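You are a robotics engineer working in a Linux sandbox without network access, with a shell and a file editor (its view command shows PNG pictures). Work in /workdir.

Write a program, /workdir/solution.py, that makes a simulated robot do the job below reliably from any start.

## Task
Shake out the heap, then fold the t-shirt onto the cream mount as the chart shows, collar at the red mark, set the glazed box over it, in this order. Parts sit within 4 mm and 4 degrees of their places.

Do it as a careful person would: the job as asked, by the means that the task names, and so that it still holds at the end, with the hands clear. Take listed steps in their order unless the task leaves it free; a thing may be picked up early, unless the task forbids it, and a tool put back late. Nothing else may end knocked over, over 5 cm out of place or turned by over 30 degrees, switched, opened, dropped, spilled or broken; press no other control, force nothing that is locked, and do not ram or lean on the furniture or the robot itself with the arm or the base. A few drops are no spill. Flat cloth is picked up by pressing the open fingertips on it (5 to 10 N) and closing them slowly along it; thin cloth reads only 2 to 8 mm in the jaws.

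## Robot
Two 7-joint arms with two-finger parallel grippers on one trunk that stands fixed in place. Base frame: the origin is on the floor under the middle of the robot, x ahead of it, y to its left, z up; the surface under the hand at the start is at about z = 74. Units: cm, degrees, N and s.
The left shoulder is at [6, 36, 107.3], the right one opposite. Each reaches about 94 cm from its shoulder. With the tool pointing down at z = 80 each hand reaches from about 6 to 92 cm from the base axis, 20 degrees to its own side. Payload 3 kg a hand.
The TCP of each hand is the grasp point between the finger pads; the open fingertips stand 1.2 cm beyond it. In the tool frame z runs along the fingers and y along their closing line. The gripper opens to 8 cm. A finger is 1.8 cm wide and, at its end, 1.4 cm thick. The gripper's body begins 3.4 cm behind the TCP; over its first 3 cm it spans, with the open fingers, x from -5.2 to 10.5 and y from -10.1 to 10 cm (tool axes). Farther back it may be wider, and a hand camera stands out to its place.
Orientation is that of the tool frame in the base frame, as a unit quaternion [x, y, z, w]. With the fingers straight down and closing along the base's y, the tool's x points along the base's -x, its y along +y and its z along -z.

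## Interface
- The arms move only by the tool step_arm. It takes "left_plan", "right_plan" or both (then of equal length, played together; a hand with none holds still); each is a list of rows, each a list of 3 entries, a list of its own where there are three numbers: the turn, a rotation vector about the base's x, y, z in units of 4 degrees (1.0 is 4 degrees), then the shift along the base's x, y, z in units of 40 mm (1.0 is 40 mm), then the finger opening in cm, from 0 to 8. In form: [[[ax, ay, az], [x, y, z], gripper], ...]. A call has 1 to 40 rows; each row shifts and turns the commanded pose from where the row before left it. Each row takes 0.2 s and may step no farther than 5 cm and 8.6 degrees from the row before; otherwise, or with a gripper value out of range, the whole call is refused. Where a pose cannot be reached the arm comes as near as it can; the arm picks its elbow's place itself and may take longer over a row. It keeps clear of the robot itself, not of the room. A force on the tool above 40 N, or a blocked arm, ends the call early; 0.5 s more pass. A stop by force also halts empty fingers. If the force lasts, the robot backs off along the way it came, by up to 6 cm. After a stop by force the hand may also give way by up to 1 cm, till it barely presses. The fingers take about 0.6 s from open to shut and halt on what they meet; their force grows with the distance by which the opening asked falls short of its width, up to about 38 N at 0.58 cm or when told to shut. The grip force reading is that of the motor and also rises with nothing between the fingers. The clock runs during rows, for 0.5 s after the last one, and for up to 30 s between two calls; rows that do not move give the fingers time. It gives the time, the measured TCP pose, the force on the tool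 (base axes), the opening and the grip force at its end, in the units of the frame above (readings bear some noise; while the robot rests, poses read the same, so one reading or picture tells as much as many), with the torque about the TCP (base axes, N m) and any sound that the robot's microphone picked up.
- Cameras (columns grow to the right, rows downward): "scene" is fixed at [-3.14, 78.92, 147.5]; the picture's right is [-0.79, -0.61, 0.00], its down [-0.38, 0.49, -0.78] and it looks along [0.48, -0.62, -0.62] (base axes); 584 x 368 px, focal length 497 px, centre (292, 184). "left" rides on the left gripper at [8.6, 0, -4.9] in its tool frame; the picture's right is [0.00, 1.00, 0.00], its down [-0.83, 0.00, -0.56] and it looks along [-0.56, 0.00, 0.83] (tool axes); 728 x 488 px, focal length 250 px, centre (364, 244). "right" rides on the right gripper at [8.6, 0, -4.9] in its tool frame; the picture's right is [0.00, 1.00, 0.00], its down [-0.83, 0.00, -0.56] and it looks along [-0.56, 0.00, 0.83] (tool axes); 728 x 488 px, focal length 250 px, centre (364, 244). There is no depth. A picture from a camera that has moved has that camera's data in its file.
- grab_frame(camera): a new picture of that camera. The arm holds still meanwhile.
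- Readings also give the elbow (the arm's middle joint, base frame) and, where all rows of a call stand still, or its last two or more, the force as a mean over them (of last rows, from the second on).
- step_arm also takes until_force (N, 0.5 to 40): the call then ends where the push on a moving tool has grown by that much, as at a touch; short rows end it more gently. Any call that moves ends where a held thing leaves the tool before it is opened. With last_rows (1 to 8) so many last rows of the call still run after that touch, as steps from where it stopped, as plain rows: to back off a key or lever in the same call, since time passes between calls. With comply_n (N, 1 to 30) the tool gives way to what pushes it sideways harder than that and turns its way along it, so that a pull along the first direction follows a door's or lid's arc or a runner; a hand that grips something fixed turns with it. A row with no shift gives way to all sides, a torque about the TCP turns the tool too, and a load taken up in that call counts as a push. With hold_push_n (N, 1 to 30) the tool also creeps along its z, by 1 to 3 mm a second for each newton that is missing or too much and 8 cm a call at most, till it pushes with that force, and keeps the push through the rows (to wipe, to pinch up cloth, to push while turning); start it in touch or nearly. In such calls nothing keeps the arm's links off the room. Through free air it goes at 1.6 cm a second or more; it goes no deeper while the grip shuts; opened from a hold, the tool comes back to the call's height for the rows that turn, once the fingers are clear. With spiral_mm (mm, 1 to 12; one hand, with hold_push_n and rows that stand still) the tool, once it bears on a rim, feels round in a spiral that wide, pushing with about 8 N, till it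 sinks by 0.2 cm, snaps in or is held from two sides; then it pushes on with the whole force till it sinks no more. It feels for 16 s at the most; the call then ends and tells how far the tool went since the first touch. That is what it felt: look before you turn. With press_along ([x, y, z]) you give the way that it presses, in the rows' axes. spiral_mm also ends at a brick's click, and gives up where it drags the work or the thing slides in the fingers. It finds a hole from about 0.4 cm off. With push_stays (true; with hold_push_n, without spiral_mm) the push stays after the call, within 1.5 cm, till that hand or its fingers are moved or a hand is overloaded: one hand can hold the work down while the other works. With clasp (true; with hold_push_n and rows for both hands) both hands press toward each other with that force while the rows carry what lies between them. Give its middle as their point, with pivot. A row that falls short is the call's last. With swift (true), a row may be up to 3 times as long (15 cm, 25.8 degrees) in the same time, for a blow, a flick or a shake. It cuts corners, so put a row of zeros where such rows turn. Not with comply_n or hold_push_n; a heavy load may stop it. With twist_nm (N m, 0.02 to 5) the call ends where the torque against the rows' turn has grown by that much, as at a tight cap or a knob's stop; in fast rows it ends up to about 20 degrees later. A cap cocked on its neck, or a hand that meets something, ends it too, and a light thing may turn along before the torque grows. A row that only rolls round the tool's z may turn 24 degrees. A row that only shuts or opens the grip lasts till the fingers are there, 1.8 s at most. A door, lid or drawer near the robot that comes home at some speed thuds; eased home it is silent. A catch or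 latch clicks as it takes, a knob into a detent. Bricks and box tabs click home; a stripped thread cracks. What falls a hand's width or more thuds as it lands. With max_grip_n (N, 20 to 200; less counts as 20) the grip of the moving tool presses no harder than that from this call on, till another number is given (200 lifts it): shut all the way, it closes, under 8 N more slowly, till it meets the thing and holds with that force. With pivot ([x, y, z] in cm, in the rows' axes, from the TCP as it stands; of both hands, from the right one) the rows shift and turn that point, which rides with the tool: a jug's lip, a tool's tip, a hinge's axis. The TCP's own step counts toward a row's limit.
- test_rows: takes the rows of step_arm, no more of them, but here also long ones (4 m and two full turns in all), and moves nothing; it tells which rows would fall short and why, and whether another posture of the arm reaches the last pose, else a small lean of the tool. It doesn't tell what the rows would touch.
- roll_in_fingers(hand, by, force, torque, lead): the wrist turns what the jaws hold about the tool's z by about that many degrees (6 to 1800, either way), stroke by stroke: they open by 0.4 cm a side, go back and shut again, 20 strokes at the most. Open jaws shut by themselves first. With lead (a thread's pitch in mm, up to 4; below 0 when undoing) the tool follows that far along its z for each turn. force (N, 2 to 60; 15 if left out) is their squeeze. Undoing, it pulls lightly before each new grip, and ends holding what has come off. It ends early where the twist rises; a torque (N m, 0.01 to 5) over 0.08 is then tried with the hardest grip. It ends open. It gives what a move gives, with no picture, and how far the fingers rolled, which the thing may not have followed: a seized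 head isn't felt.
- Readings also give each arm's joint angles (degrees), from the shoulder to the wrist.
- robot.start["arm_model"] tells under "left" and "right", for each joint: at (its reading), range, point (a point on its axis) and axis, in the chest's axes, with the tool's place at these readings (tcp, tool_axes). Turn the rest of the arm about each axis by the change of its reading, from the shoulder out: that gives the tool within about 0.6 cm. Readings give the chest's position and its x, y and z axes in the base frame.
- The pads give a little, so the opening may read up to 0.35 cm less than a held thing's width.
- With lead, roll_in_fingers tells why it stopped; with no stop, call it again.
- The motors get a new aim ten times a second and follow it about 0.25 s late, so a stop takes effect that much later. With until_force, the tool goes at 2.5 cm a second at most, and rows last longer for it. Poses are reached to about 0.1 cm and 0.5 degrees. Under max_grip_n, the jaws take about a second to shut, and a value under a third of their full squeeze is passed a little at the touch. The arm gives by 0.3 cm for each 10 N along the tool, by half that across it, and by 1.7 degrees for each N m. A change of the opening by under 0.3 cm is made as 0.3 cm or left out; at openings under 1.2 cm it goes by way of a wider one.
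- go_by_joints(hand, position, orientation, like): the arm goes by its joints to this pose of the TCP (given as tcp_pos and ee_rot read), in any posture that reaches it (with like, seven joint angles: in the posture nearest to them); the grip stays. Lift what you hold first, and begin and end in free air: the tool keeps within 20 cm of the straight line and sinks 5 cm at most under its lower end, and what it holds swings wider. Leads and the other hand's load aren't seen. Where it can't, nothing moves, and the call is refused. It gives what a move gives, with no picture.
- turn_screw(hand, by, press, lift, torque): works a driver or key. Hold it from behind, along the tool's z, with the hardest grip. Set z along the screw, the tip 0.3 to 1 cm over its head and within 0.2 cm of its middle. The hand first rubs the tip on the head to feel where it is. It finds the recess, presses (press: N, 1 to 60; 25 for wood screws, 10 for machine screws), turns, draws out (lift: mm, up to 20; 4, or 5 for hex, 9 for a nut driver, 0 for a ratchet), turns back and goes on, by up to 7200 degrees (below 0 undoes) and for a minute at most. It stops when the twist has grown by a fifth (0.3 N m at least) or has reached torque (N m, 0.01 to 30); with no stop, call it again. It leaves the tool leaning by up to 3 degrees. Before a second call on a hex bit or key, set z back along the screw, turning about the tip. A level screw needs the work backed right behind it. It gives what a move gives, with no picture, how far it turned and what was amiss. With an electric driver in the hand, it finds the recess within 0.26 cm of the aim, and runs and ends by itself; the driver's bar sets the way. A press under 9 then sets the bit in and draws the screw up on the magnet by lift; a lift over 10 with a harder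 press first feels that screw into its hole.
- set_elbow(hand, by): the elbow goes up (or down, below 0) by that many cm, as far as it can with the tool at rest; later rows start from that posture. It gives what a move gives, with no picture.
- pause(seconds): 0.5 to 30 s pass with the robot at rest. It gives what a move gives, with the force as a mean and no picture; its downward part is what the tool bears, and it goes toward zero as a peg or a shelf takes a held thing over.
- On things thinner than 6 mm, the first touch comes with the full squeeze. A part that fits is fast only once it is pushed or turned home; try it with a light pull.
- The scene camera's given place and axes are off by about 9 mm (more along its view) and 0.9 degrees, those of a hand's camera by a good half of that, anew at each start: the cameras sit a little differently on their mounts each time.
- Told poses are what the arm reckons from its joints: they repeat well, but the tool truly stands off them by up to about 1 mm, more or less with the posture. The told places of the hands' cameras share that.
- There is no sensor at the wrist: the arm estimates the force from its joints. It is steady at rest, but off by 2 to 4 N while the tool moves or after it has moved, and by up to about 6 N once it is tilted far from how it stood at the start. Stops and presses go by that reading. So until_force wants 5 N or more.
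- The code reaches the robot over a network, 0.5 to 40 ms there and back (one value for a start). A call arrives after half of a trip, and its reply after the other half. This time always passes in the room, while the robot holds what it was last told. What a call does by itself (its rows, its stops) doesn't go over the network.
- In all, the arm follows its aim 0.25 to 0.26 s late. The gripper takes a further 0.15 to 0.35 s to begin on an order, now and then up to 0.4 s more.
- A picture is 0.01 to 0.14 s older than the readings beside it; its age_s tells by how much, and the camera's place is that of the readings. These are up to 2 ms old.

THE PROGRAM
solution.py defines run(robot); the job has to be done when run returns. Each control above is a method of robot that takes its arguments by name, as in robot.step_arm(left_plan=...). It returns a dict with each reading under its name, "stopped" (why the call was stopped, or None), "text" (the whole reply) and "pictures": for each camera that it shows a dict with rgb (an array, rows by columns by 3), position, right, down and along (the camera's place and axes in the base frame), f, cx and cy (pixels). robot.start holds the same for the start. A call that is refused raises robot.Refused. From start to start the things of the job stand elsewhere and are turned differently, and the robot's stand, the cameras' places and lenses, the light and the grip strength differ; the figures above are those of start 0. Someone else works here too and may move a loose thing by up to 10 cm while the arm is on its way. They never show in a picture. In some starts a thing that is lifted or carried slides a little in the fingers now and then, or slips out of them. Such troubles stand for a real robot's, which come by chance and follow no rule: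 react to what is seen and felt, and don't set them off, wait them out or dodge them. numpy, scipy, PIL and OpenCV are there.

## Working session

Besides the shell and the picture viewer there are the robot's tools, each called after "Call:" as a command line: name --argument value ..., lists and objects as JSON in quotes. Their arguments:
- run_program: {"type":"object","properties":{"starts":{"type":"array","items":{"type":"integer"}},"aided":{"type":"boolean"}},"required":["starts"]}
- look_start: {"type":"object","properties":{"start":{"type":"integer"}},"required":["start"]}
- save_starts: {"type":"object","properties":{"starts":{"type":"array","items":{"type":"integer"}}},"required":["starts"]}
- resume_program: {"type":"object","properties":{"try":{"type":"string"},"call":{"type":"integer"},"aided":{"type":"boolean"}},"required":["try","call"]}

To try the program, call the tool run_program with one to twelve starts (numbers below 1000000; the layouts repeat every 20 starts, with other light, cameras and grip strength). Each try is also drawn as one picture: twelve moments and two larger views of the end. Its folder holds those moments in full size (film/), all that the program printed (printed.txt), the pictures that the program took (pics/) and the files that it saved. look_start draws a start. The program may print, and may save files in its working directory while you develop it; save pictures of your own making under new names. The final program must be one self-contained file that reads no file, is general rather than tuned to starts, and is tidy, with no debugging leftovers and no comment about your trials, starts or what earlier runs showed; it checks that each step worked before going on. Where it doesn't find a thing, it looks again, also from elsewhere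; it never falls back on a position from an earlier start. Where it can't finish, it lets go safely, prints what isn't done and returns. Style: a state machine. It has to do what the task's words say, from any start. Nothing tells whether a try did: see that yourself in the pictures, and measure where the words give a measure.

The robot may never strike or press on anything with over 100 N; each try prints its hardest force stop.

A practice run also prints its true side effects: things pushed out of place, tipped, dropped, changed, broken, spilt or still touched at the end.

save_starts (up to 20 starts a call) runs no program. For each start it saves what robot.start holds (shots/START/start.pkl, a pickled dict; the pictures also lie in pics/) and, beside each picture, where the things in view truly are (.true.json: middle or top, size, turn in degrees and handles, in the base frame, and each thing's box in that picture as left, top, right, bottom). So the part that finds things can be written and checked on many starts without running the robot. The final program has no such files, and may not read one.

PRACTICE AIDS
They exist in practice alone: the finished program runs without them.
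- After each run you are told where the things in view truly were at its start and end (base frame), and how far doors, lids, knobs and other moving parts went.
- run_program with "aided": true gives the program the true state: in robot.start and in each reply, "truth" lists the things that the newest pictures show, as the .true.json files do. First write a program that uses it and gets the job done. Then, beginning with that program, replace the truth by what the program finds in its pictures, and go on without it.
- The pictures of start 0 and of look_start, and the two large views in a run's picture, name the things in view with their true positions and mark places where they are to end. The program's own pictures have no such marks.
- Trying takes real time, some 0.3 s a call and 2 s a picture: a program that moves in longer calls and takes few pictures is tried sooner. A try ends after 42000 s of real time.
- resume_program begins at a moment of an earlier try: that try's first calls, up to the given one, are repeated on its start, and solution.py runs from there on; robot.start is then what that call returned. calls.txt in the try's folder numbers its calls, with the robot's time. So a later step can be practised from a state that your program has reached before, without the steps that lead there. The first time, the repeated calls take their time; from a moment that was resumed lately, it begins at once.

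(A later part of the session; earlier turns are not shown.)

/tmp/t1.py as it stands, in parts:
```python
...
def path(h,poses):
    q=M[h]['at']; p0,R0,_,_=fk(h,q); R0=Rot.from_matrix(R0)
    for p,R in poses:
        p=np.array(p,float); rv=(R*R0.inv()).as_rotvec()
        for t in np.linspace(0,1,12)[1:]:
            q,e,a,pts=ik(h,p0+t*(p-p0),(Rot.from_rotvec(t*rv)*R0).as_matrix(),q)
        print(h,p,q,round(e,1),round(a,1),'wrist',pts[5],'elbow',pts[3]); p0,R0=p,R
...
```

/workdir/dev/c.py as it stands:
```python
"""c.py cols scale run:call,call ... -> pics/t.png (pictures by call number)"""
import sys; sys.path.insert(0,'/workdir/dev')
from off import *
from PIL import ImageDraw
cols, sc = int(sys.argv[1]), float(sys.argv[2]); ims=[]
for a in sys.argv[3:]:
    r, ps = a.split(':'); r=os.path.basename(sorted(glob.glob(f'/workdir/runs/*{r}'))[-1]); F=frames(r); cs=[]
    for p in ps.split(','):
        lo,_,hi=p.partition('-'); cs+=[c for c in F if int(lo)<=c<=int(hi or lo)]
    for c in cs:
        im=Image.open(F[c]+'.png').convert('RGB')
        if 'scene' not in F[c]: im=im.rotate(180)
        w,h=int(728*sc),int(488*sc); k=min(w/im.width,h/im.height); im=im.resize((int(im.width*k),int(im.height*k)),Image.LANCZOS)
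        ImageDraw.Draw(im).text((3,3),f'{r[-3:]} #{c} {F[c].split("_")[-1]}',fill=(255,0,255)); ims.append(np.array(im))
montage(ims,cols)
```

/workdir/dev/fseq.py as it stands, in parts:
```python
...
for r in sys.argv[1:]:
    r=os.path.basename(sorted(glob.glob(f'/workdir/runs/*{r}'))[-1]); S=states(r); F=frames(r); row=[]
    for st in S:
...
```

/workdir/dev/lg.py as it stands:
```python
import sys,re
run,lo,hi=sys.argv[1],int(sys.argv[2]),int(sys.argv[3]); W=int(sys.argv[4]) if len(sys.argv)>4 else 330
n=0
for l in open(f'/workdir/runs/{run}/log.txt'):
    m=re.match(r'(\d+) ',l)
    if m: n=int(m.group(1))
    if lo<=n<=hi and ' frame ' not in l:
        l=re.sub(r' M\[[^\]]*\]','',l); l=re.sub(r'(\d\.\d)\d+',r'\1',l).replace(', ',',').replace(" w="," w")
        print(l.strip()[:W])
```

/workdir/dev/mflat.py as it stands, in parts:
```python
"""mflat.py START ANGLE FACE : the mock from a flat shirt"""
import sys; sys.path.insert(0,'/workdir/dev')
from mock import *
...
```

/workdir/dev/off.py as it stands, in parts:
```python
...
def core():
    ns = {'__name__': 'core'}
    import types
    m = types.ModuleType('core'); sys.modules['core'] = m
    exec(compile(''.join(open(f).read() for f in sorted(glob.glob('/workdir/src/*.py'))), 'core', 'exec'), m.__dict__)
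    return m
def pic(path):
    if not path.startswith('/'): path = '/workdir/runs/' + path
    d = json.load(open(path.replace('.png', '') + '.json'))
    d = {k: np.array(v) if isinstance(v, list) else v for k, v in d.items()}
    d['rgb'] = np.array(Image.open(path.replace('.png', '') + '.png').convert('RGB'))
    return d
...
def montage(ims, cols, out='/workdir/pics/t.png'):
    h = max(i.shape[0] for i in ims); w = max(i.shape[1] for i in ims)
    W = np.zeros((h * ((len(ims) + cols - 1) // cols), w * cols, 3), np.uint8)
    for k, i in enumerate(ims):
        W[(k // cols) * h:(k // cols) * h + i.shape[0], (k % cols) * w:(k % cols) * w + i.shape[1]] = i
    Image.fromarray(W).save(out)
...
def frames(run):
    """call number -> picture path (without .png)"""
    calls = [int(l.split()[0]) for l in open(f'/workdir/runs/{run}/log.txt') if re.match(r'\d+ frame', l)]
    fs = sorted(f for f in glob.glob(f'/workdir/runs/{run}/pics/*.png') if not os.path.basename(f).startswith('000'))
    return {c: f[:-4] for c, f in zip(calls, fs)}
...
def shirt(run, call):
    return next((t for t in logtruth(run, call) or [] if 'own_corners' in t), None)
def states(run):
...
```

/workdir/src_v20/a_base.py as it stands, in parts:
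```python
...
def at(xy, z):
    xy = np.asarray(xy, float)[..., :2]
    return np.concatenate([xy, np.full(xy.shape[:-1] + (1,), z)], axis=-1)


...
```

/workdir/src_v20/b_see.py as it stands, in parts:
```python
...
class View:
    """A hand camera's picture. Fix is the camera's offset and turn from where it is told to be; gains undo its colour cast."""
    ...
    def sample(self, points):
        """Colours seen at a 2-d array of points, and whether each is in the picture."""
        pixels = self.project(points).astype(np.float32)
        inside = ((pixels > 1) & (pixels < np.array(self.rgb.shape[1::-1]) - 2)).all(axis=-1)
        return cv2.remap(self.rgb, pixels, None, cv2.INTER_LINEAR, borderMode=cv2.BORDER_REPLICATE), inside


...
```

Call:
run_program --starts '[407,420,442,468,493,516,521,543,565,590,615,639]' --aided true

```text
start 407: the program ran to its end; ended at 584 s after 250 calls; force stops 0; side effects: none; picture: runs/020_start407/film.png
truly, at the start (base frame, cm): baby t-shirt middle [44.9, 26.0, 77.2], its own corners (two of the hem, then the upper outer ends) [[49.8, 29.2, 74.2], [45.7, 28.4, 74.2], [36.9, 31.4, 74.5], [48.1, 17.3, 74.1]], the middle of its top edge [36.6, 21.4, 75.0], 24% lying open; glazed box middle [42.6, -12.0, 77.5], turned 176.0 degrees; folding chart middle [66.0, 23.2, 87.3], turned -90.0 degrees; cream mount middle [44.0, 58.5, 75.0], turned -90.0 degrees; box frame back middle [44.0, 58.5, 74.4], turned -90.0 degrees
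truly, at the end (base frame, cm): baby t-shirt middle [39.4, -1.9, 75.3], its own corners (two of the hem, then the upper outer ends) [[39.6, 14.9, 75.6], [45.6, -0.1, 74.2], [41.3, -15.5, 76.9], [34.3, 13.8, 74.7]], the middle of its top edge [45.6, -2.1, 75.1], 37% lying open; glazed box middle [71.1, -19.5, 77.5], turned 180.0 degrees; cream mount middle [44.0, 58.5, 75.0], turned -90.0 degrees; box frame back middle [44.0, 58.5, 74.4], turned -90.0 degrees; folding chart middle [66.0, 23.2, 87.3], turned -90.0 degrees
sh sp sp lay_by_hem t=179.6 w=2488   fit0 #86 st0 53.3 -0.5 y181 1.1 [0.3, 0.9, 0.2] [-16.2, 17.7]
t=180.7 w=2492   fit0 #88 st0 53.3 -0.5 y181 0.9 [0.2, 0.9, 0.3] [-16.3, 17.9]
t=202 w=2565 #99 TROUBLE fold_sides: stopped in row 1 (right hand): the arm was blocked (arm near the robot's body); the commanded pose is now the measured one
t=220.6 w=2624   fit0 #105 st0 53.3 -0.6 y181 1.0 [0.3, 0.9, 0.2] [-16.4, 17.8]
t=257.6 w=3395   fit1 #118 st0 54.1 -4.9 y182 0.3 [0.4, 1.3, 0.7] [-17.7, 8.0]
t=287.5 w=3775   fit2 #135 st0 54.3 -0.6 y182 0.9 [0.3, 1.1, 0.5] [-8.5, 8.6]
slide_strip t=309.8 w=3913   fit2 #143 st0 56.9 -0.5 y182 0.6 [0.5, 1.2, 0.5] [-8.2, 8.7]
slide_strip t=317.1 w=3993   fit2 #148 st0 57.1 -0.4 y182 1.3 [0.6, 1.2, 0.6] [-8.3, 8.7]
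fold_top t=346.0 w=4410   pk #165 A280 st13 (47.6 -1.0 y4.2 s16.7x17.2) False true [2.6, -59.1] 77.7
carry_shirt t=347.0 w=4416   fit0 #167 st13 54.3 -6.3 y142 17.7 [2.3, 3.4, 3.6] [-4.0, 2.5]
sh sp sh sp sp sp sh t=583.7 w=7518 out of time

start 420: the program ran to its end; ended at 580 s after 249 calls; force stops 0; side effects: none; picture: runs/020_start420/film.png
truly, at the start (base frame, cm): baby t-shirt middle [44.9, 25.0, 77.1], its own corners (two of the hem, then the upper outer ends) [[41.8, 22.7, 74.1], [40.0, 29.7, 74.1], [41.0, 31.2, 74.1], [51.4, 20.1, 74.1]], the middle of its top edge [45.3, 29.3, 77.8], 21% lying open; glazed box middle [49.3, -11.6, 77.5], turned -11.0 degrees; cream mount middle [44.0, 58.5, 75.0], turned -90.0 degrees; box frame back middle [44.0, 58.5, 74.4], turned -90.0 degrees; folding chart middle [68.3, 25.2, 87.3], turned -90.0 degrees
truly, at the end (base frame, cm): baby t-shirt middle [38.5, -2.2, 74.5], its own corners (two of the hem, then the upper outer ends) [[57.0, 8.4, 74.2], [53.5, -16.4, 75.0], [31.6, -18.2, 75.9], [31.6, 5.3, 74.1]], the middle of its top edge [23.5, 0.5, 74.2], 88% lying open; glazed box middle [71.7, -19.6, 77.5], turned 0.0 degrees; cream mount middle [44.0, 58.5, 75.0], turned -90.0 degrees; box frame back middle [44.0, 58.5, 74.4], turned -90.0 degrees; folding chart middle [68.3, 25.2, 87.3], turned -90.0 degrees
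sh sp sh sp lay_by_hem t=208.7 w=3363   fit0 #94 st0 55.7 -0.0 y180 0.2 [0.9, 0.8, 0.1] [-14.6, 19.2]
t=209.8 w=3368   fit0 #96 st0 55.8 0.2 y181 0.1 [1.0, 0.8, 0.2] [-14.7, 19.2]
t=250.8 w=3863   fit1 #112 st0 56.4 -5.6 y182 -0.2 [0.7, 1.2, 0.6] [-18.6, 8.6]
t=283.3 w=4169   fit2 #129 st0 56.6 -0.5 y183 -0.5 [0.7, 1.2, 0.2] [-8.1, 8.5]
slide_strip t=304.6 w=4304   fit2 #137 st0 58.7 -0.2 y183 -0.0 [0.6, 1.2, 0.2] [-8.2, 8.5]
t=327 w=4592 #148 TROUBLE fold_top: the cloth is not between the fingers
t=344.5 w=4694   fit2 #154 st0 58.6 -0.6 y182 0.5 [0.4, 1.2, 0.2] [-8.3, 8.6]
fold_top t=381.5 w=5349   pk #172 A265 st15 (49.6 -1.8 y4.1 s15.7x17.1) False true [5.2, -60.1] 79.3
carry_shirt t=382.6 w=5352   fit0 #174 st16 56.7 -6.7 y144 18.2 [2.5, 3.7, 3.4] [-3.8, 2.6]
sh sp sh sp lay_by_hem t=541.1 w=7354   fit0 #233 st14 55.9 0.2 y178 0.2 [0.7, 0.5, 0.5] [-16.2, 16.3]
turn_over t=579.5 w=7674   fit0 #249 st0 56.0 -4.3 y171 0.4 [0.5, 0.7, 0.2] [-13.1, 19.2]
t=579.5 w=7674 out of time

start 442: the program ran to its end; ended at 394 s after 209 calls; force stops 0; side effects: none; picture: runs/020_start442/film.png
truly, at the start (base frame, cm): baby t-shirt middle [49.9, 31.0, 77.2], its own corners (two of the hem, then the upper outer ends) [[54.8, 34.2, 74.2], [50.7, 33.4, 74.2], [41.9, 36.4, 74.5], [53.1, 22.3, 74.1]], the middle of its top edge [41.6, 26.4, 75.0], 24% lying open; glazed box middle [42.8, -3.2, 77.5], turned -12.0 degrees; cream mount middle [49.0, 63.5, 75.0], turned -90.0 degrees; box frame back middle [49.0, 63.5, 74.4], turned -90.0 degrees
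truly, at the end (base frame, cm): baby t-shirt middle [49.0, 63.6, 76.7], its own corners (two of the hem, then the upper outer ends) [[57.3, 68.7, 77.1], [56.8, 60.4, 76.6], [52.0, 66.3, 76.1], [50.2, 67.4, 76.3]], the middle of its top edge [57.1, 64.9, 76.2], 30% lying open; glazed box middle [49.1, 63.4, 78.4], turned -90.0 degrees; cream mount middle [49.1, 63.5, 75.0], turned -90.0 degrees; box frame back middle [49.0, 63.5, 74.4], turned -90.0 degrees; card tray middle [76.8, 66.5, 76.7], turned 89.0 degrees; folding chart middle [73.3, 26.8, 87.3], turned -89.0 degrees
sh sp lay_by_hem t=133.0 w=1904   fit0 #72 st0 61.2 -0.2 y179 -0.5 [0.8, 0.7, 0.2] [-16.7, 19.9]
t=134.0 w=1908   fit0 #74 st0 61.3 -0.2 y179 -0.7 [0.8, 0.8, 0.2] [-16.8, 20.2]
t=169.9 w=2231   fit1 #90 st0 61.1 -6.1 y180 -0.2 [0.5, 0.6, 0.5] [-17.3, 8.0]
t=203.5 w=2602   fit2 #109 st0 61.3 -0.5 y180 -0.7 [0.6, 0.7, 0.1] [-7.7, 8.0]
slide_strip t=222.6 w=2791   fit2 #117 st0 63.5 -0.3 y180 -0.3 [0.4, 0.8, 0.3] [-7.8, 8.0]
fold_top t=259.0 w=3606   pk #134 A263 st13 (53.7 -0.1 y2.9 s16.2x16.2) True true [4.0, -63.5] 78.4
carry_shirt t=296.2 w=4293   pk #150 A259 st14 (50.3 63.0 y4.4 s16.0x16.0) True true [0.7, -0.3] 79.2
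t=303.5 w=4482   pk #155 A263 st15 (49.9 63.3 y1.4 s16.1x16.1) True true [0.1, 0.0] 79.1
t=310.5 w=4642   pk #160 A265 st15 (49.7 63.4 y1.2 s16.2x16.2) True true [0.0, 0.0] 79.2
t=318.2 w=4783   pk #165 A267 st16 (49.7 63.4 y1.9 s16.2x16.3) True true [0.0, 0.0] 79.2
t=347 w=4871 #180 TROUBLE set_box: the rim is not between the fingers
t=355.4 w=4897   rim (45.2 -6.3 y-0.6 s24.8x21.8) [80.93, 80.92, 80.91, 80.9]
set_box t=393.6 w=5190   rim (49.0 63.5 y0.6 s24.8x21.8) [81.86, 81.91, 81.85, 81.9]
Done: the folded shirt lies on the mount, under the box.

start 468: the program ran to its end; ended at 504 s after 235 calls; force stops 0; side effects: none; picture: runs/020_start468/film.png
truly, at the start (base frame, cm): baby t-shirt middle [55.0, 35.1, 77.1], its own corners (two of the hem, then the upper outer ends) [[58.2, 37.3, 74.1], [60.0, 30.4, 74.1], [58.9, 28.9, 74.1], [48.6, 39.9, 74.1]], the middle of its top edge [54.7, 30.8, 77.8], 21% lying open; glazed box middle [52.3, 9.5, 77.5], turned -157.0 degrees
truly, at the end (base frame, cm): baby t-shirt middle [52.7, 4.6, 74.8], its own corners (two of the hem, then the upper outer ends) [[64.4, -8.4, 74.2], [47.1, -14.6, 74.3], [34.2, 10.6, 74.7], [55.2, 10.9, 75.8]], the middle of its top edge [54.5, 18.9, 74.2], 73% lying open; glazed box middle [81.6, -9.5, 77.5], turned -180.0 degrees; folding chart middle [82.7, 35.9, 87.3], turned -91.0 degrees; cream mount middle [54.0, 68.6, 75.0], turned -90.0 degrees; box frame back middle [54.0, 68.5, 74.4], turned -90.0 degrees
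sh sp sp lay_by_hem t=184.0 w=2811   fit0 #88 st14 67.9 1.0 y182 0.3 [0.9, 0.8, 0.3] [-17.4, 16.2]
turn_over t=230.5 w=3480   fit0 #107 st0 65.1 -3.1 y181 0.8 [0.9, 0.7, 0.2] [-15.8, 18.2]
t=231.5 w=3484   fit0 #109 st0 65.1 -3.2 y180 0.6 [0.9, 0.8, 0.2] [-15.8, 18.3]
t=266.7 w=3836   fit1 #128 st0 65.4 -9.8 y181 -0.5 [0.6, 0.9, 0.3] [-17.8, 8.0]
t=298.9 w=4113   fit2 #146 st0 65.5 -3.0 y185 0.4 [0.7, 0.7, 0.2] [-7.8, 7.8]
slide_strip t=316.8 w=4264   fit2 #154 st0 69.5 -2.6 y185 0.3 [0.8, 0.7, 0.4] [-7.7, 7.8]
fold_top t=350.5 w=4920   pk #171 A262 st10 (61.9 -2.7 y6.5 s17.1x15.9) True true [7.0, -71.4] 77.7
carry_shirt t=384.6 w=5488   pk #188 A239 st0 (57.3 65.2 y63.7 s18.0x14.6) False true [0.9, -4.8] 81.3
t=397.9 w=5837   pk #193 A240 st0 (53.3 68.0 y44.7 s20.7x12.3) False true [-1.5, -0.2] 81.1
t=409.3 w=6132   pk #198 A239 st0 (54.0 68.4 y18.4 s20.8x12.3) False true [-0.5, 0.9] 81.6
t=410.6 w=6136   fit0 #200 st0 55.7 61.3 y112 19.9 [1.3, 2.6, 3.1] [nan, nan]
sh sp sp t=503.8 w=7448 out of time

start 493: the program ran to its end; ended at 801 s after 374 calls; force stops 0; side effects: none; picture: runs/020_start493/film.png
truly, at the start (base frame, cm): baby t-shirt middle [54.9, 26.0, 77.2], its own corners (two of the hem, then the upper outer ends) [[59.8, 29.3, 74.2], [55.7, 28.4, 74.2], [46.9, 31.5, 74.5], [58.1, 17.3, 74.1]], the middle of its top edge [46.6, 21.5, 75.0], 24% lying open; glazed box middle [53.2, -1.1, 77.5], turned 67.0 degrees; cream mount middle [54.0, 58.5, 75.0], turned -90.0 degrees; box frame back middle [54.0, 58.5, 74.4], turned -90.0 degrees
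truly, at the end (base frame, cm): baby t-shirt middle [61.1, -0.3, 75.3], its own corners (two of the hem, then the upper outer ends) [[67.2, 4.9, 75.0], [65.9, -1.8, 75.2], [61.5, 4.3, 75.3], [64.0, 2.3, 74.5]], the middle of its top edge [66.6, -0.7, 77.0], 27% lying open; glazed box middle [81.1, -19.7, 77.5], turned -180.0 degrees; cream mount middle [54.0, 58.5, 75.0], turned -90.0 degrees; box frame back middle [54.0, 58.5, 74.4], turned -90.0 degrees; folding chart middle [81.9, 22.3, 87.3], turned -86.0 degrees; card tray middle [81.8, 59.4, 76.7], turned 89.0 degrees
sh sp lay_by_hem t=128.5 w=1917   fit0 #65 st0 66.6 -1.0 y176 -0.0 [0.7, 0.8, 0.3] [-17.9, 18.8]
t=129.6 w=1921   fit0 #67 st0 66.7 -0.9 y176 -0.2 [0.7, 0.9, 0.3] [-17.9, 19.0]
t=161.9 w=2233   fit1 #83 st0 67.0 -0.5 y175 -0.2 [0.6, 0.4, 0.3] [-17.7, 7.3]
t=201.3 w=2873   fit2 #101 st0 67.1 0.0 y180 -0.3 [0.3, 0.5, 0.2] [-7.7, 7.6]
slide_strip t=223.0 w=3019   fit2 #109 st0 68.3 0.1 y180 -0.1 [0.3, 0.6, 0.1] [-7.7, 7.6]
t=243 w=3320 #120 TROUBLE fold_top: the cloth is not between the fingers
t=260.0 w=3444   fit2 #126 st0 67.7 0.3 y180 0.6 [0.4, 0.7, 0.3] [-7.8, 7.8]
t=285 w=3912 #138 TROUBLE fold_top: stopped in row 5 (left hand): the held thing left the tool; the commanded pose is now the measured one
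t=301.4 w=3962   fit2 #144 st0 66.3 1.0 y183 -0.2 [0.3, 0.7, 0.2] [-8.0, 8.1]
slide_strip t=311.2 w=4065   fit2 #149 st0 68.7 0.8 y182 0.1 [0.3, 0.7, 0.2] [-7.9, 8.1]
fold_top t=346.8 w=4753   pk #166 A225 st13 (60.5 0.9 y2.5 s14.7x15.2) False true [6.4, -57.7] 79.6
carry_shirt t=347.8 w=4756   fit0 #168 st13 66.6 -4.5 y138 19.4 [2.4, 4.9, 4.2] [-2.0, 1.4]
sh sh t=419 w=5780 #194 TROUBLE spread: stopped in row 4 (right hand): the held thing left the tool; the commanded pose is now the measured one
sp sh sp lay_by_hem t=556.5 w=7676   fit0 #248 st15 66.9 0.1 y182 0.3 [0.4, 0.9, 0.2] [-18.8, 18.0]
turn_over t=591.3 w=7877   fit0 #268 st0 67.6 -4.5 y174 0.0 [0.5, 0.9, 0.4] [-17.1, 20.2]
t=592.3 w=7880   fit0 #270 st0 67.7 -4.6 y173 -0.1 [0.5, 0.9, 0.4] [-17.1, 20.3]
t=624.6 w=8039   fit1 #289 st0 68.0 -5.5 y174 -0.6 [0.3, 0.7, 0.2] [-17.7, 8.0]
t=663.0 w=8302   fit2 #307 st0 68.4 -2.0 y178 -0.5 [0.3, 0.8, 0.2] [-7.7, 8.1]
slide_strip t=683.7 w=8395   fit2 #315 st0 69.5 -1.9 y179 -0.5 [0.4, 0.8, 0.3] [-7.7, 8.1]
t=702 w=8527 #326 TROUBLE fold_top: the cloth is not between the fingers
t=719.1 w=8606   fit2 #332 st0 68.9 -1.6 y179 0.4 [0.3, 1.0, 0.2] [-7.8, 8.2]
t=747 w=8917 #344 TROUBLE fold_top: stopped in row 6 (left hand): the held thing left the tool; the commanded pose is now the measured one
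t=761.5 w=8963   fit2 #350 st0 66.1 -1.0 y181 0.7 [0.6, 1.0, 0.2] [-8.2, 8.2]
slide_strip t=769.6 w=9052   fit2 #355 st0 68.3 -0.5 y181 -0.2 [0.3, 1.0, 0.2] [-8.2, 8.2]
fold_top t=800.1 w=9583   pk #372 A248 st13 (61.5 0.0 y6.4 s16.0x15.8) False true [7.1, -58.8] 79.3
carry_shirt t=801.2 w=9588   fit0 #374 st14 68.0 -4.6 y149 19.0 [2.5, 4.3, 3.9] [-4.1, -0.1]
t=801.2 w=9588 out of time

start 516: the program ran to its end; ended at 645 s after 295 calls; force stops 0; side effects: none; picture: runs/020_start516/film.png
truly, at the start (base frame, cm): baby t-shirt middle [44.9, 36.0, 77.2], its own corners (two of the hem, then the upper outer ends) [[49.8, 39.2, 74.2], [45.7, 38.4, 74.2], [36.9, 41.4, 74.5], [48.1, 27.3, 74.1]], the middle of its top edge [36.6, 31.4, 75.0], 24% lying open; glazed box middle [47.3, 9.8, 77.5], turned 95.0 degrees; cream mount middle [44.0, 68.5, 75.0], turned -90.0 degrees; box frame back middle [44.0, 68.5, 74.4], turned -90.0 degrees; folding chart middle [73.1, 35.3, 87.3], turned -89.0 degrees
truly, at the end (base frame, cm): baby t-shirt middle [43.9, 67.4, 77.0], its own corners (two of the hem, then the upper outer ends) [[50.6, 63.5, 75.6], [48.5, 62.5, 77.2], [46.8, 71.7, 76.4], [43.8, 67.3, 76.3]], the middle of its top edge [52.1, 70.8, 75.7], 27% lying open; glazed box middle [71.2, -9.5, 77.5], turned 180.0 degrees; cream mount middle [44.0, 68.5, 75.0], turned -90.0 degrees; box frame back middle [44.0, 68.5, 74.4], turned -90.0 degrees; card tray middle [71.5, 72.6, 76.7], turned 97.0 degrees
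sh sp sp lay_by_hem t=166.3 w=2270   fit0 #78 st0 57.2 0.7 y181 -0.1 [0.8, 0.5, 0.2] [-16.9, 19.5]
t=167.3 w=2274   fit0 #80 st0 57.2 0.7 y181 -0.2 [0.8, 0.7, 0.2] [-17.1, 19.4]
t=201.4 w=2591   fit1 #96 st0 57.3 0.0 y180 -0.2 [0.6, 0.5, 0.5] [-17.2, 7.8]
t=231.4 w=2907   fit2 #114 st0 57.7 0.9 y180 -0.3 [0.5, 0.8, 0.1] [-8.5, 8.4]
fold_top t=273.1 w=3627   pk #134 A246 st12 (49.8 1.3 y6.1 s15.3x16.1) False true [5.6, -67.2] 79.2
carry_shirt t=274.1 w=3631   fit0 #136 st12 57.0 -3.1 y149 18.8 [2.5, 4.2, 3.8] [-3.5, 1.3]
sh sp sp lay_by_hem t=419.2 w=5569   fit0 #186 st13 57.1 0.7 y180 0.6 [0.9, 0.3, 0.3] [-18.0, 15.6]
turn_over t=463.1 w=5885   fit0 #202 st0 56.3 -2.4 y175 1.0 [1.3, 1.1, 0.2] [-14.4, 19.6]
t=464.1 w=5888   fit0 #204 st0 56.3 -2.4 y175 0.8 [1.2, 1.1, 0.2] [-14.3, 19.7]
t=499.4 w=6104   fit1 #223 st0 56.9 -9.5 y174 0.2 [1.0, 1.0, 0.3] [-14.6, 8.5]
t=536.2 w=6441   fit2 #241 st0 57.5 -2.9 y174 0.3 [0.9, 0.7, 0.2] [-8.0, 8.1]
slide_strip t=554.3 w=6537   fit2 #249 st0 58.7 -3.0 y174 0.3 [0.9, 0.7, 0.2] [-8.0, 8.1]
fold_top t=593.8 w=7499   pk #266 A258 st13 (48.3 -2.5 y-3.6 s16.2x16.1) True true [3.8, -70.7] 77.8
carry_shirt t=628.2 w=7803   pk #283 A254 st14 (45.5 65.8 y-6.7 s16.1x16.7) False true [0.6, -3.1] 80.2
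t=636.3 w=7916   pk #288 A256 st13 (44.7 67.2 y-9.9 s16.4x16.9) False true [0.0, -1.6] 79.9
t=644.0 w=7994   pk #293 A254 st13 (44.7 67.7 y-6.3 s16.3x16.8) False true [-0.1, -1.1] 79.8
t=645.4 w=7997   fit0 #295 st12 53.4 69.4 y190 17.3 [1.6, 3.9, 1.5] [-0.0, 5.7]
t=645.4 w=7997 out of time

start 521: the program ran to its end; ended at 540 s after 238 calls; force stops 0; side effects: none; picture: runs/020_start521/film.png
truly, at the start (base frame, cm): baby t-shirt middle [44.9, 26.0, 77.2], its own corners (two of the hem, then the upper outer ends) [[49.8, 29.2, 74.2], [45.7, 28.4, 74.2], [36.9, 31.4, 74.5], [48.1, 17.3, 74.1]], the middle of its top edge [36.6, 21.4, 75.0], 24% lying open; glazed box middle [43.1, -3.3, 77.5], turned -22.0 degrees; cream mount middle [44.0, 58.5, 75.0], turned -90.0 degrees; box frame back middle [44.0, 58.5, 74.4], turned -90.0 degrees; card tray middle [71.7, 63.0, 76.7], turned 82.0 degrees; folding chart middle [72.2, 22.2, 87.3], turned -93.0 degrees
truly, at the end (base frame, cm): baby t-shirt middle [40.8, -8.6, 75.6], its own corners (two of the hem, then the upper outer ends) [[47.1, -2.4, 75.0], [35.2, 5.1, 74.9], [42.1, 5.3, 74.2], [48.0, -12.1, 74.1]], the middle of its top edge [40.7, -8.3, 74.2], 33% lying open; glazed box middle [71.6, -19.4, 77.5], turned 0.0 degrees; cream mount middle [44.0, 58.5, 75.0], turned -90.0 degrees; box frame back middle [44.0, 58.5, 74.4], turned -90.0 degrees; folding chart middle [72.2, 22.2, 87.3], turned -93.0 degrees; card tray middle [71.7, 63.0, 76.7], turned 82.0 degrees
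sh sh t=109 w=1718 #62 TROUBLE spread: stopped in row 4 (right hand): the held thing left the tool; the commanded pose is now the measured one
sh sp sh sh sp sp lay_by_hem t=336.5 w=5112   fit0 #146 st14 57.9 0.6 y181 0.6 [0.5, 0.7, 0.3] [-19.5, 18.1]
turn_over t=375.9 w=5450   fit0 #162 st0 56.7 -4.0 y176 0.6 [0.5, 0.7, 0.4] [-14.0, 20.3]
t=377.0 w=5453   fit0 #164 st0 56.8 -4.0 y176 0.4 [0.5, 0.7, 0.4] [-14.1, 20.3]
t=413.2 w=5684   fit1 #182 st0 57.1 -10.5 y178 -0.1 [0.3, 0.8, 0.5] [-14.6, 8.2]
t=458.7 w=6113   fit2 #200 st0 57.0 -4.3 y178 0.1 [0.4, 0.9, 0.5] [-8.4, 8.2]
slide_strip t=477.1 w=6215   fit2 #208 st0 58.7 -4.4 y178 0.1 [0.3, 0.9, 0.4] [-8.3, 8.3]
fold_top t=507.6 w=6616   pk #225 A266 st11 (51.9 -3.9 y5.7 s16.9x16.3) False true [6.8, -62.4] 79.6
carry_shirt t=508.6 w=6619   fit0 #227 st12 56.1 3.3 y241 18.1 [2.3, 3.6, 3.2] [-4.0, 2.1]
sh t=539.9 w=7448 out of time

start 543: the program ran to its end; ended at 553 s after 245 calls; force stops 0; side effects: none; picture: runs/020_start543/film.png
truly, at the start (base frame, cm): baby t-shirt middle [45.0, 25.0, 77.1], its own corners (two of the hem, then the upper outer ends) [[41.8, 22.7, 74.1], [40.0, 29.7, 74.1], [41.1, 31.1, 74.1], [51.4, 20.1, 74.1]], the middle of its top edge [45.3, 29.2, 77.8], 21% lying open; glazed box middle [43.7, 0.5, 77.5], turned -110.0 degrees; folding chart middle [71.1, 21.0, 87.3], turned -91.0 degrees; cream mount middle [44.0, 58.5, 75.0], turned -90.0 degrees; box frame back middle [44.0, 58.5, 74.4], turned -90.0 degrees; card tray middle [70.3, 62.4, 76.7], turned 85.0 degrees
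truly, at the end (base frame, cm): baby t-shirt middle [40.1, 0.7, 75.2], its own corners (two of the hem, then the upper outer ends) [[41.2, 4.6, 75.0], [37.1, 20.5, 75.0], [40.5, 5.4, 74.1], [32.3, -16.9, 74.6]], the middle of its top edge [45.3, -10.2, 74.2], 55% lying open; glazed box middle [71.1, -19.8, 77.5], turned 0.0 degrees; cream mount middle [44.0, 58.5, 75.0], turned -90.0 degrees; box frame back middle [44.0, 58.5, 74.4], turned -90.0 degrees; folding chart middle [71.1, 21.0, 87.3], turned -91.0 degrees; card tray middle [70.3, 62.4, 76.7], turned 85.0 degrees
t=21 w=57 #21 TROUBLE park_box: the box is no longer where it was seen
sh sp sh sp lay_by_hem t=203.3 w=3118   fit0 #92 st0 57.2 -0.1 y181 0.1 [0.5, 0.7, 0.2] [-17.7, 19.8]
t=204.3 w=3122   fit0 #94 st0 57.3 -0.2 y180 0.0 [0.5, 0.8, 0.2] [-17.8, 20.0]
t=236.8 w=3421   fit1 #110 st0 57.9 -0.9 y181 -0.4 [0.5, 0.6, 0.4] [-18.9, 7.9]
t=273.6 w=3856   fit2 #128 st0 58.1 -0.5 y180 -0.3 [0.3, 0.6, 0.3] [-8.1, 7.9]
slide_strip t=291.4 w=3961   fit2 #136 st0 58.3 -0.4 y180 -0.1 [0.3, 0.6, 0.3] [-8.1, 7.9]
t=311 w=4180 #147 TROUBLE fold_top: the cloth is not between the fingers
t=328.4 w=4287   fit2 #153 st0 57.5 -0.4 y180 -0.4 [0.4, 0.6, 0.3] [-8.1, 7.9]
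slide_strip t=335.7 w=4404   fit2 #158 st0 58.3 -0.4 y180 -0.2 [0.4, 0.7, 0.3] [-8.1, 7.9]
fold_top t=368.5 w=5057   pk #175 A246 st13 (50.2 -0.1 y-1.4 s15.4x16.0) False true [5.7, -58.6] 78.7
carry_shirt t=369.5 w=5061   fit0 #177 st13 56.4 5.3 y222 19.1 [2.6, 4.2, 3.9] [-1.5, 3.4]
sh sp sp sp t=525 w=6719 #231 TROUBLE lay_by_hem: the hands can't get at the cloth
t=530 w=6730 #234 TROUBLE lay_by_hem: the hands can't get at the cloth
sh t=553.3 w=7319 out of time

start 565: the program ran to its end; ended at 530 s after 212 calls; force stops 0; side effects: none; picture: runs/020_start565/film.png
truly, at the start (base frame, cm): baby t-shirt middle [44.9, 26.0, 77.2], its own corners (two of the hem, then the upper outer ends) [[49.8, 29.3, 74.2], [45.7, 28.4, 74.2], [36.9, 31.5, 74.5], [48.1, 17.3, 74.1]], the middle of its top edge [36.6, 21.5, 75.0], 24% lying open; glazed box middle [43.0, -12.3, 77.5], turned 70.0 degrees; cream mount middle [44.0, 58.5, 75.0], turned -90.0 degrees; box frame back middle [44.0, 58.5, 74.4], turned -90.0 degrees; folding chart middle [71.6, 24.3, 87.3], turned -86.0 degrees
truly, at the end (base frame, cm): baby t-shirt middle [40.7, 0.6, 74.6], its own corners (two of the hem, then the upper outer ends) [[54.3, -12.0, 75.1], [54.6, 11.6, 76.9], [35.7, 10.8, 74.1], [33.8, -18.2, 74.2]], the middle of its top edge [25.4, 1.1, 74.2], 82% lying open; glazed box middle [71.7, -19.6, 77.5], turned -180.0 degrees; cream mount middle [44.0, 58.5, 75.0], turned -90.0 degrees; box frame back middle [44.0, 58.5, 74.4], turned -90.0 degrees; folding chart middle [71.6, 24.3, 87.3], turned -86.0 degrees
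sh sh sp sp lay_by_hem t=195.2 w=3415   fit0 #87 st14 57.8 -0.1 y181 0.5 [0.6, 0.7, 0.4] [-15.2, 14.8]
turn_over t=234.6 w=3877   fit0 #103 st0 56.8 -4.8 y174 0.7 [0.6, 1.1, 0.2] [-14.1, 16.5]
t=235.6 w=3880   fit0 #105 st0 56.9 -4.9 y174 0.5 [0.6, 1.1, 0.2] [-14.3, 16.7]
t=277.0 w=4482   fit1 #120 st0 56.9 -11.2 y173 -0.2 [0.3, 0.8, 0.3] [-14.2, 8.2]
t=319.4 w=5002   fit2 #139 st0 57.6 -4.3 y174 0.2 [0.4, 0.7, 0.3] [-8.0, 8.2]
fold_top t=370.8 w=5719   pk #159 A262 st13 (51.0 -3.3 y-4.7 s16.3x16.7) False true [6.0, -61.8] 80.0
carry_shirt t=371.8 w=5721   fit0 #161 st13 57.9 -4.3 y170 18.3 [0.9, 3.8, 2.3] [nan, nan]
sh sp sp lay_by_hem t=530.0 w=7835   fit0 #212 st13 55.8 0.5 y179 3.1 [0.7, 0.3, 0.3] [-15.9, 19.1]
t=530.0 w=7835 out of time

start 590: the program ran to its end; ended at 389 s after 207 calls; force stops 0; side effects: none; picture: runs/020_start590/film.png
truly, at the start (base frame, cm): baby t-shirt middle [45.0, 25.0, 77.1], its own corners (two of the hem, then the upper outer ends) [[41.8, 22.7, 74.1], [40.0, 29.7, 74.1], [41.1, 31.1, 74.1], [51.4, 20.1, 74.1]], the middle of its top edge [45.3, 29.2, 77.8], 21% lying open; glazed box middle [43.5, 1.8, 77.5], turned -12.0 degrees; folding chart middle [71.5, 23.3, 87.3], turned -94.0 degrees; cream mount middle [44.0, 58.5, 75.0], turned -90.0 degrees; box frame back middle [44.0, 58.5, 74.4], turned -90.0 degrees
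truly, at the end (base frame, cm): baby t-shirt middle [33.8, 0.1, 74.5], its own corners (two of the hem, then the upper outer ends) [[49.3, -12.3, 75.9], [50.1, 11.5, 75.6], [26.3, 15.8, 74.8], [23.9, -13.9, 75.5]], the middle of its top edge [21.8, 0.1, 70.1], 81% lying open; glazed box middle [65.7, -19.6, 77.5], turned 0.0 degrees; cream mount middle [44.0, 58.5, 75.0], turned -90.0 degrees; box frame back middle [44.0, 58.5, 74.4], turned -90.0 degrees; folding chart middle [71.5, 23.3, 87.3], turned -94.0 degrees; card tray middle [70.7, 66.8, 76.7], turned 91.0 degrees
sh sp t=108 w=1438 #61 TROUBLE lay_by_hem: the hands can't get at the cloth
t=112 w=1454 #64 TROUBLE lay_by_hem: the hands can't get at the cloth
sh sp sp lay_by_hem t=244.3 w=3501   fit0 #114 st15 51.5 0.3 y180 -0.1 [0.5, 0.4, 0.1] [-16.8, 16.4]
t=262 w=3574 #126 TROUBLE turn_over: the hands can't get at the cloth
t=276.5 w=3625   fit0 #132 st15 51.5 0.3 y180 -0.1 [0.4, 0.4, 0.2] [-16.8, 16.4]
t=284 w=3664 #141 TROUBLE turn_over: the hands can't get at the cloth
t=299.2 w=3712   fit0 #147 st15 51.5 0.3 y180 -0.0 [0.5, 0.4, 0.1] [-16.7, 16.5]
t=306 w=3752 #156 TROUBLE turn_over: the hands can't get at the cloth
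t=321.6 w=3795   fit0 #162 st15 51.5 0.3 y180 -0.1 [0.5, 0.4, 0.1] [-16.8, 16.4]
t=328 w=3829 #171 TROUBLE turn_over: the hands can't get at the cloth
t=342.8 w=3865   fit0 #177 st15 51.5 0.3 y180 -0.1 [0.5, 0.4, 0.1] [-16.8, 16.4]
t=351 w=3897 #186 TROUBLE turn_over: the hands can't get at the cloth
t=366.0 w=3936   fit0 #192 st15 51.5 0.3 y180 0.0 [0.5, 0.4, 0.3] [-16.7, 16.5]
t=373 w=3962 #201 TROUBLE turn_over: the hands can't get at the cloth
t=389.0 w=3998   fit0 #207 st14 51.5 0.3 y180 -0.0 [0.5, 0.4, 0.0] [-16.7, 16.5]
Not done: the shirt is not folded onto the mount, and the box is not set over it.

start 615: the program ran to its end; ended at 608 s after 290 calls; force stops 0; side effects: none; picture: runs/020_start615/film.png
truly, at the start (base frame, cm): baby t-shirt middle [45.0, 25.0, 77.1], its own corners (two of the hem, then the upper outer ends) [[41.8, 22.7, 74.1], [40.0, 29.7, 74.1], [41.1, 31.1, 74.1], [51.4, 20.1, 74.1]], the middle of its top edge [45.3, 29.2, 77.8], 21% lying open; glazed box middle [46.9, -6.5, 77.5], turned -98.0 degrees; cream mount middle [44.0, 58.5, 75.0], turned -90.0 degrees; folding chart middle [73.5, 25.0, 87.3], turned -90.0 degrees; box frame back middle [44.0, 58.5, 74.4], turned -90.0 degrees
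truly, at the end (base frame, cm): baby t-shirt middle [43.8, 58.4, 76.8], its own corners (two of the hem, then the upper outer ends) [[49.9, 61.4, 76.4], [49.1, 56.1, 76.8], [46.3, 61.7, 77.5], [45.5, 62.0, 76.3]], the middle of its top edge [52.5, 60.0, 75.8], 26% lying open; glazed box middle [44.1, 58.5, 78.4], turned -90.0 degrees; cream mount middle [44.1, 58.6, 75.0], turned -90.0 degrees; box frame back middle [44.0, 58.5, 74.4], turned -90.0 degrees; card tray middle [71.0, 68.9, 76.7], turned 91.0 degrees; folding chart middle [73.5, 25.0, 87.3], turned -90.0 degrees
t=20 w=73 #21 TROUBLE park_box: the box is no longer where it was seen
sh sp sh sp sp lay_by_hem t=234.8 w=3587   fit0 #106 st14 57.5 3.0 y188 -0.0 [0.4, 0.8, 0.2] [-19.2, 20.2]
turn_over t=276.3 w=3997   fit0 #122 st0 57.1 -4.8 y176 -0.3 [0.4, 0.8, 0.2] [-15.1, 19.6]
t=277.3 w=4001   fit0 #124 st0 57.2 -4.8 y176 -0.5 [0.4, 0.9, 0.2] [-15.2, 19.7]
t=310.4 w=4349   fit1 #143 st0 57.2 -11.7 y176 -0.6 [0.4, 0.8, 0.2] [-16.9, 8.3]
t=345.5 w=4693   fit2 #162 st0 57.4 -5.1 y177 -0.3 [0.5, 0.5, 0.3] [-7.5, 7.8]
slide_strip t=364.2 w=4816   fit2 #170 st0 60.1 -5.2 y176 -0.4 [0.5, 0.5, 0.2] [-7.5, 7.8]
t=386 w=5094 #181 TROUBLE fold_top: the cloth is not between the fingers
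t=403.2 w=5220   fit2 #187 st0 59.4 -4.9 y177 0.7 [0.8, 0.5, 0.2] [-7.6, 7.9]
t=427 w=5525 #199 TROUBLE fold_top: stopped in row 7 (left hand): the held thing left the tool; the commanded pose is now the measured one
t=442.9 w=5567   fit2 #205 st0 54.7 -6.1 y175 0.1 [0.2, 0.4, 0.4] [-7.7, 7.7]
slide_strip t=451.7 w=5649   fit2 #210 st0 58.6 -6.4 y175 -0.1 [0.5, 0.5, 0.3] [-7.5, 7.8]
fold_top t=486.7 w=6115   pk #227 A253 st12 (51.2 -5.8 y-0.0 s17.6x14.8) True true [6.1, -64.2] 77.7
carry_shirt t=520.5 w=6738   pk #242 A249 st13 (45.5 57.4 y4.6 s17.7x14.8) True true [0.4, -0.9] 79.4
t=528.0 w=7159   pk #247 A246 st14 (44.8 57.5 y2.3 s17.2x14.7) True true [0.0, -0.7] 79.2
t=535.1 w=7343   pk #252 A244 st13 (44.7 57.6 y2.6 s17.0x14.8) True true [-0.1, -0.5] 79.3
t=542.1 w=7490   pk #257 A242 st12 (44.5 57.8 y2.6 s16.7x14.7) True true [-0.2, -0.3] 79.5
t=548.8 w=7596   pk #262 A242 st11 (44.5 57.9 y1.8 s16.8x14.7) True true [-0.3, -0.2] 79.5
set_box t=608.4 w=7778   rim (44.1 58.5 y-0.4 s24.8x21.8) [81.84, 81.92, 81.84, 81.91]
Done: the folded shirt lies on the mount, under the box.

start 639: the program ran to its end; ended at 549 s after 239 calls; force stops 0; side effects: none; picture: runs/020_start639/film.png
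truly, at the start (base frame, cm): baby t-shirt middle [50.0, 25.0, 77.1], its own corners (two of the hem, then the upper outer ends) [[46.8, 22.7, 74.1], [45.0, 29.7, 74.1], [46.1, 31.1, 74.1], [56.4, 20.1, 74.1]], the middle of its top edge [50.3, 29.2, 77.8], 21% lying open; glazed box middle [48.9, -5.0, 77.5], turned -125.0 degrees; cream mount middle [49.0, 58.5, 75.0], turned -90.0 degrees; box frame back middle [49.0, 58.5, 74.4], turned -90.0 degrees; folding chart middle [77.4, 26.0, 87.3], turned -88.0 degrees
truly, at the end (base frame, cm): baby t-shirt middle [54.4, -3.5, 75.3], its own corners (two of the hem, then the upper outer ends) [[49.8, -5.6, 74.1], [58.9, -19.3, 74.2], [54.3, -18.6, 74.8], [58.5, 17.7, 75.2]], the middle of its top edge [59.5, -2.8, 74.9], 36% lying open; glazed box middle [76.6, -19.6, 77.5], turned 180.0 degrees; cream mount middle [49.0, 58.5, 75.0], turned -90.0 degrees; box frame back middle [49.0, 58.5, 74.4], turned -90.0 degrees; folding chart middle [77.4, 26.0, 87.3], turned -88.0 degrees; card tray middle [75.1, 64.7, 76.7], turned 95.0 degrees
sh sp t=116 w=1647 #61 TROUBLE lay_by_hem: the hands can't get at the cloth
t=121 w=1666 #64 TROUBLE lay_by_hem: the hands can't get at the cloth
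sh sp lay_by_hem t=213.3 w=3079   fit0 #100 st0 63.4 -0.5 y179 -0.1 [0.4, 0.7, 0.2] [-19.5, 17.0]
t=214.3 w=3083   fit0 #102 st0 63.5 -0.4 y180 -0.3 [0.4, 0.7, 0.2] [-19.5, 16.9]
t=261.8 w=3718   fit1 #118 st0 64.5 5.9 y181 -0.2 [0.4, 1.2, 0.3] [-8.5, 17.7]
t=299.1 w=4111   fit2 #136 st0 64.9 1.2 y180 -0.3 [0.5, 0.9, 0.3] [-8.4, 7.7]
fold_top t=336.2 w=4551   pk #156 A259 st12 (57.3 0.3 y-3.8 s15.9x18.0) False true [7.6, -57.8] 79.3
carry_shirt t=337.3 w=4555   fit0 #158 st12 64.3 2.5 y198 18.7 [1.4, 3.6, 1.1] [nan, nan]
sh sh sp sp sp sh sp t=549.3 w=7343 out of time
```

```bash
cd /workdir/dev; cat > pk.py <<'E'
"""pk.py RUN:call ... : top-down crops of packets with the fitted rectangle"""
import sys; sys.path.insert(0,'/workdir/dev')
from off import *
C=core(); px=float(os.environ.get('PX',10)); ims=[]; W=float(os.environ.get('W',26))
for a in sys.argv[1:]:
    r,cs=a.split(':'); r=os.path.basename(sorted(glob.glob(f'/workdir/runs/*{r}'))[-1]); F=frames(r)
    for c in map(int,cs.split(',')):
        t=shirt(r,c); z=75.2 if t['centre'][1]<40 else 76.7
        v=C.View(pic(F[c]),np.zeros(6)); x1,y1=t['centre'][0]+W/2,t['centre'][1]+W/2
        g=np.moveaxis(np.indices((int(W*px),int(W*px))),0,-1)/px; P=np.array([x1,y1])-g
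        v.rgb=pic(F[c])['rgb'].astype(np.float32)
        col,ins=v.sample(C.at(P,z)); im=np.ascontiguousarray((col*ins[...,None]*1.15).clip(0,255).astype(np.uint8))
        for p,k in zip(t['own_corners']+[t['neck']],[(255,0,0),(255,0,0),(0,0,255),(0,0,255),(0,255,0)]):
            cv2.circle(im,(int((y1-p[1])*px),int((x1-p[0])*px)),3,k,-1)
        cv2.putText(im,f'{r[-3:]} #{c} top {t["top_z"]}',(2,12),0,0.42,(255,255,255)); ims.append(im)
montage(ims,int(os.environ.get('COLS',5)))
E
python3 pk.py 407:165 420:172 442:134 468:171 493:166,372 516:134,266 521:225 543:175 565:159 615:227 639:156 442:165 615:262
```

```text
(no output)
```

View /workdir/pics/t.png

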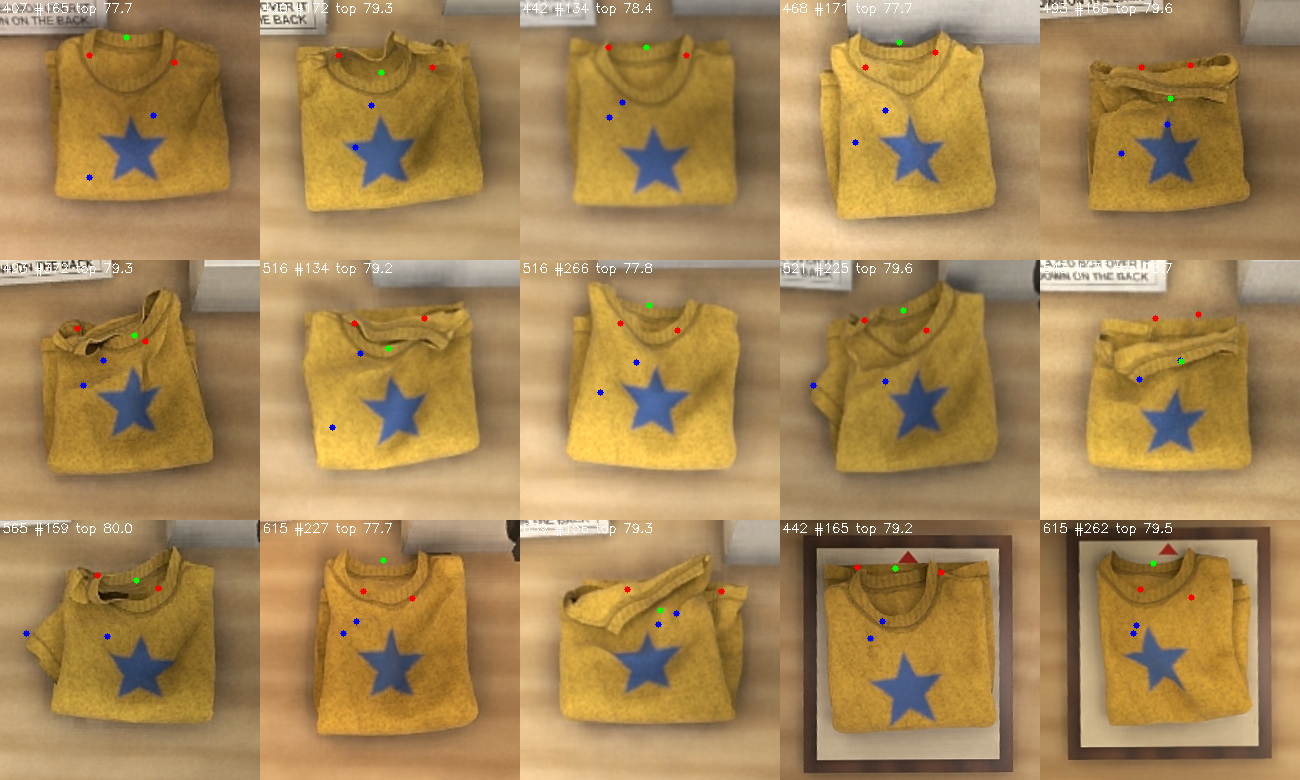

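```bash
cd /workdir/dev; python3 lg.py 020_start442 117 134 330; python3 c.py 4 0.45 442:125-133 543:166-174 516:125-133 639:147-155
```

```text
STATE fold_top
118 t=224.9 w2799 n=5 ['swift'] l [55.0,16.0,88.0] F[0.7,-0.6,0.0] g8.0/0 J[7,15,15,132,-6,34,27] E2 | r [54.9,-15.9,88.0] F[-1.3,0.7,-0.4] g8.0/0 J[5,15,17,132,-7,34,27] E2
119 t=227.8 w2807 n=0 ['hand','position','orientation','like'] l [55.0,16.0,88.1] F[0.5,0.2,-0.4] g8.0/0 J[-44,35,66,128,-47,46,54] E16
120 t=229.9 w2815 n=0 ['hand','position','orientation','like'] r [55.0,-15.7,87.9] F[-1.3,-0.3,0.3] g8.0/0 J[-43,35,66,128,-47,46,54] E16
121 test every row is in reach
122 t=233.9 w2831 n=14 [] l [30.9,6.2,82.1] F[0.5,0.8,-0.1] g4.0/0 J[-37,37,74,153,-78,37,14] E21 | r [31.9,-7.2,82.3] F[-0.1,-0.6,-0.5] g4.0/0 J[-40,38,75,153,-77,37,11] E21
125 t=235.2 w2848 n=3 [] l [30.8,6.2,76.3] F[0.9,0.4,0.6] g4.0/0 J[-25,44,59,148,-91,36,23] E23 | r [32.0,-7.2,76.2] F[-0.6,-0.3,0.4] g4.0/0 J[-27,44,58,148,-91,36,20] E23
126 t=245.3 w3173 n=10 ['hold_push_n'] l [31.0,6.1,75.5] F[1.8,0.3,7.3] g0.5/4 J[-24,45,57,147,-92,37,23] E23 | r [32.0,-7.2,75.5] F[-0.2,-0.5,6.1] g0.6/4 J[-26,45,57,148,-93,35,22] E23
129 t=249.8 w3341 n=19 [] l [55.3,6.1,77.1] F[-0.6,-0.4,1.0] g0.1/27 J[-22,51,50,122,-100,38,11] E20 | r [54.3,-7.2,77.0] F[-0.7,-0.9,0.1] g0.3/27 J[-23,50,50,124,-101,37,12] E20
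132 t=257.0 w3589 n=9 [] l [58.3,15.1,88.0] F[0.5,-0.5,0.3] g1.9/0 J[-44,36,63,130,-82,32,-10] E17 | r [57.3,-16.2,88.0] F[-0.3,-1.4,0.6] g1.9/0 J[-46,34,63,133,-82,30,-10] E17
STATE carry_shirt
133 t=259.0 w3605 n=7 ['swift'] l [49.9,43.9,104.0] F[-0.2,-0.3,-0.1] g8.0/0 J[-120,37,116,138,-37,66,18] E18 | r [49.2,-0.0,104.2] F[-1.1,1.1,0.2] g7.9/0 J[-22,32,69,101,-13,83,51] E12
```

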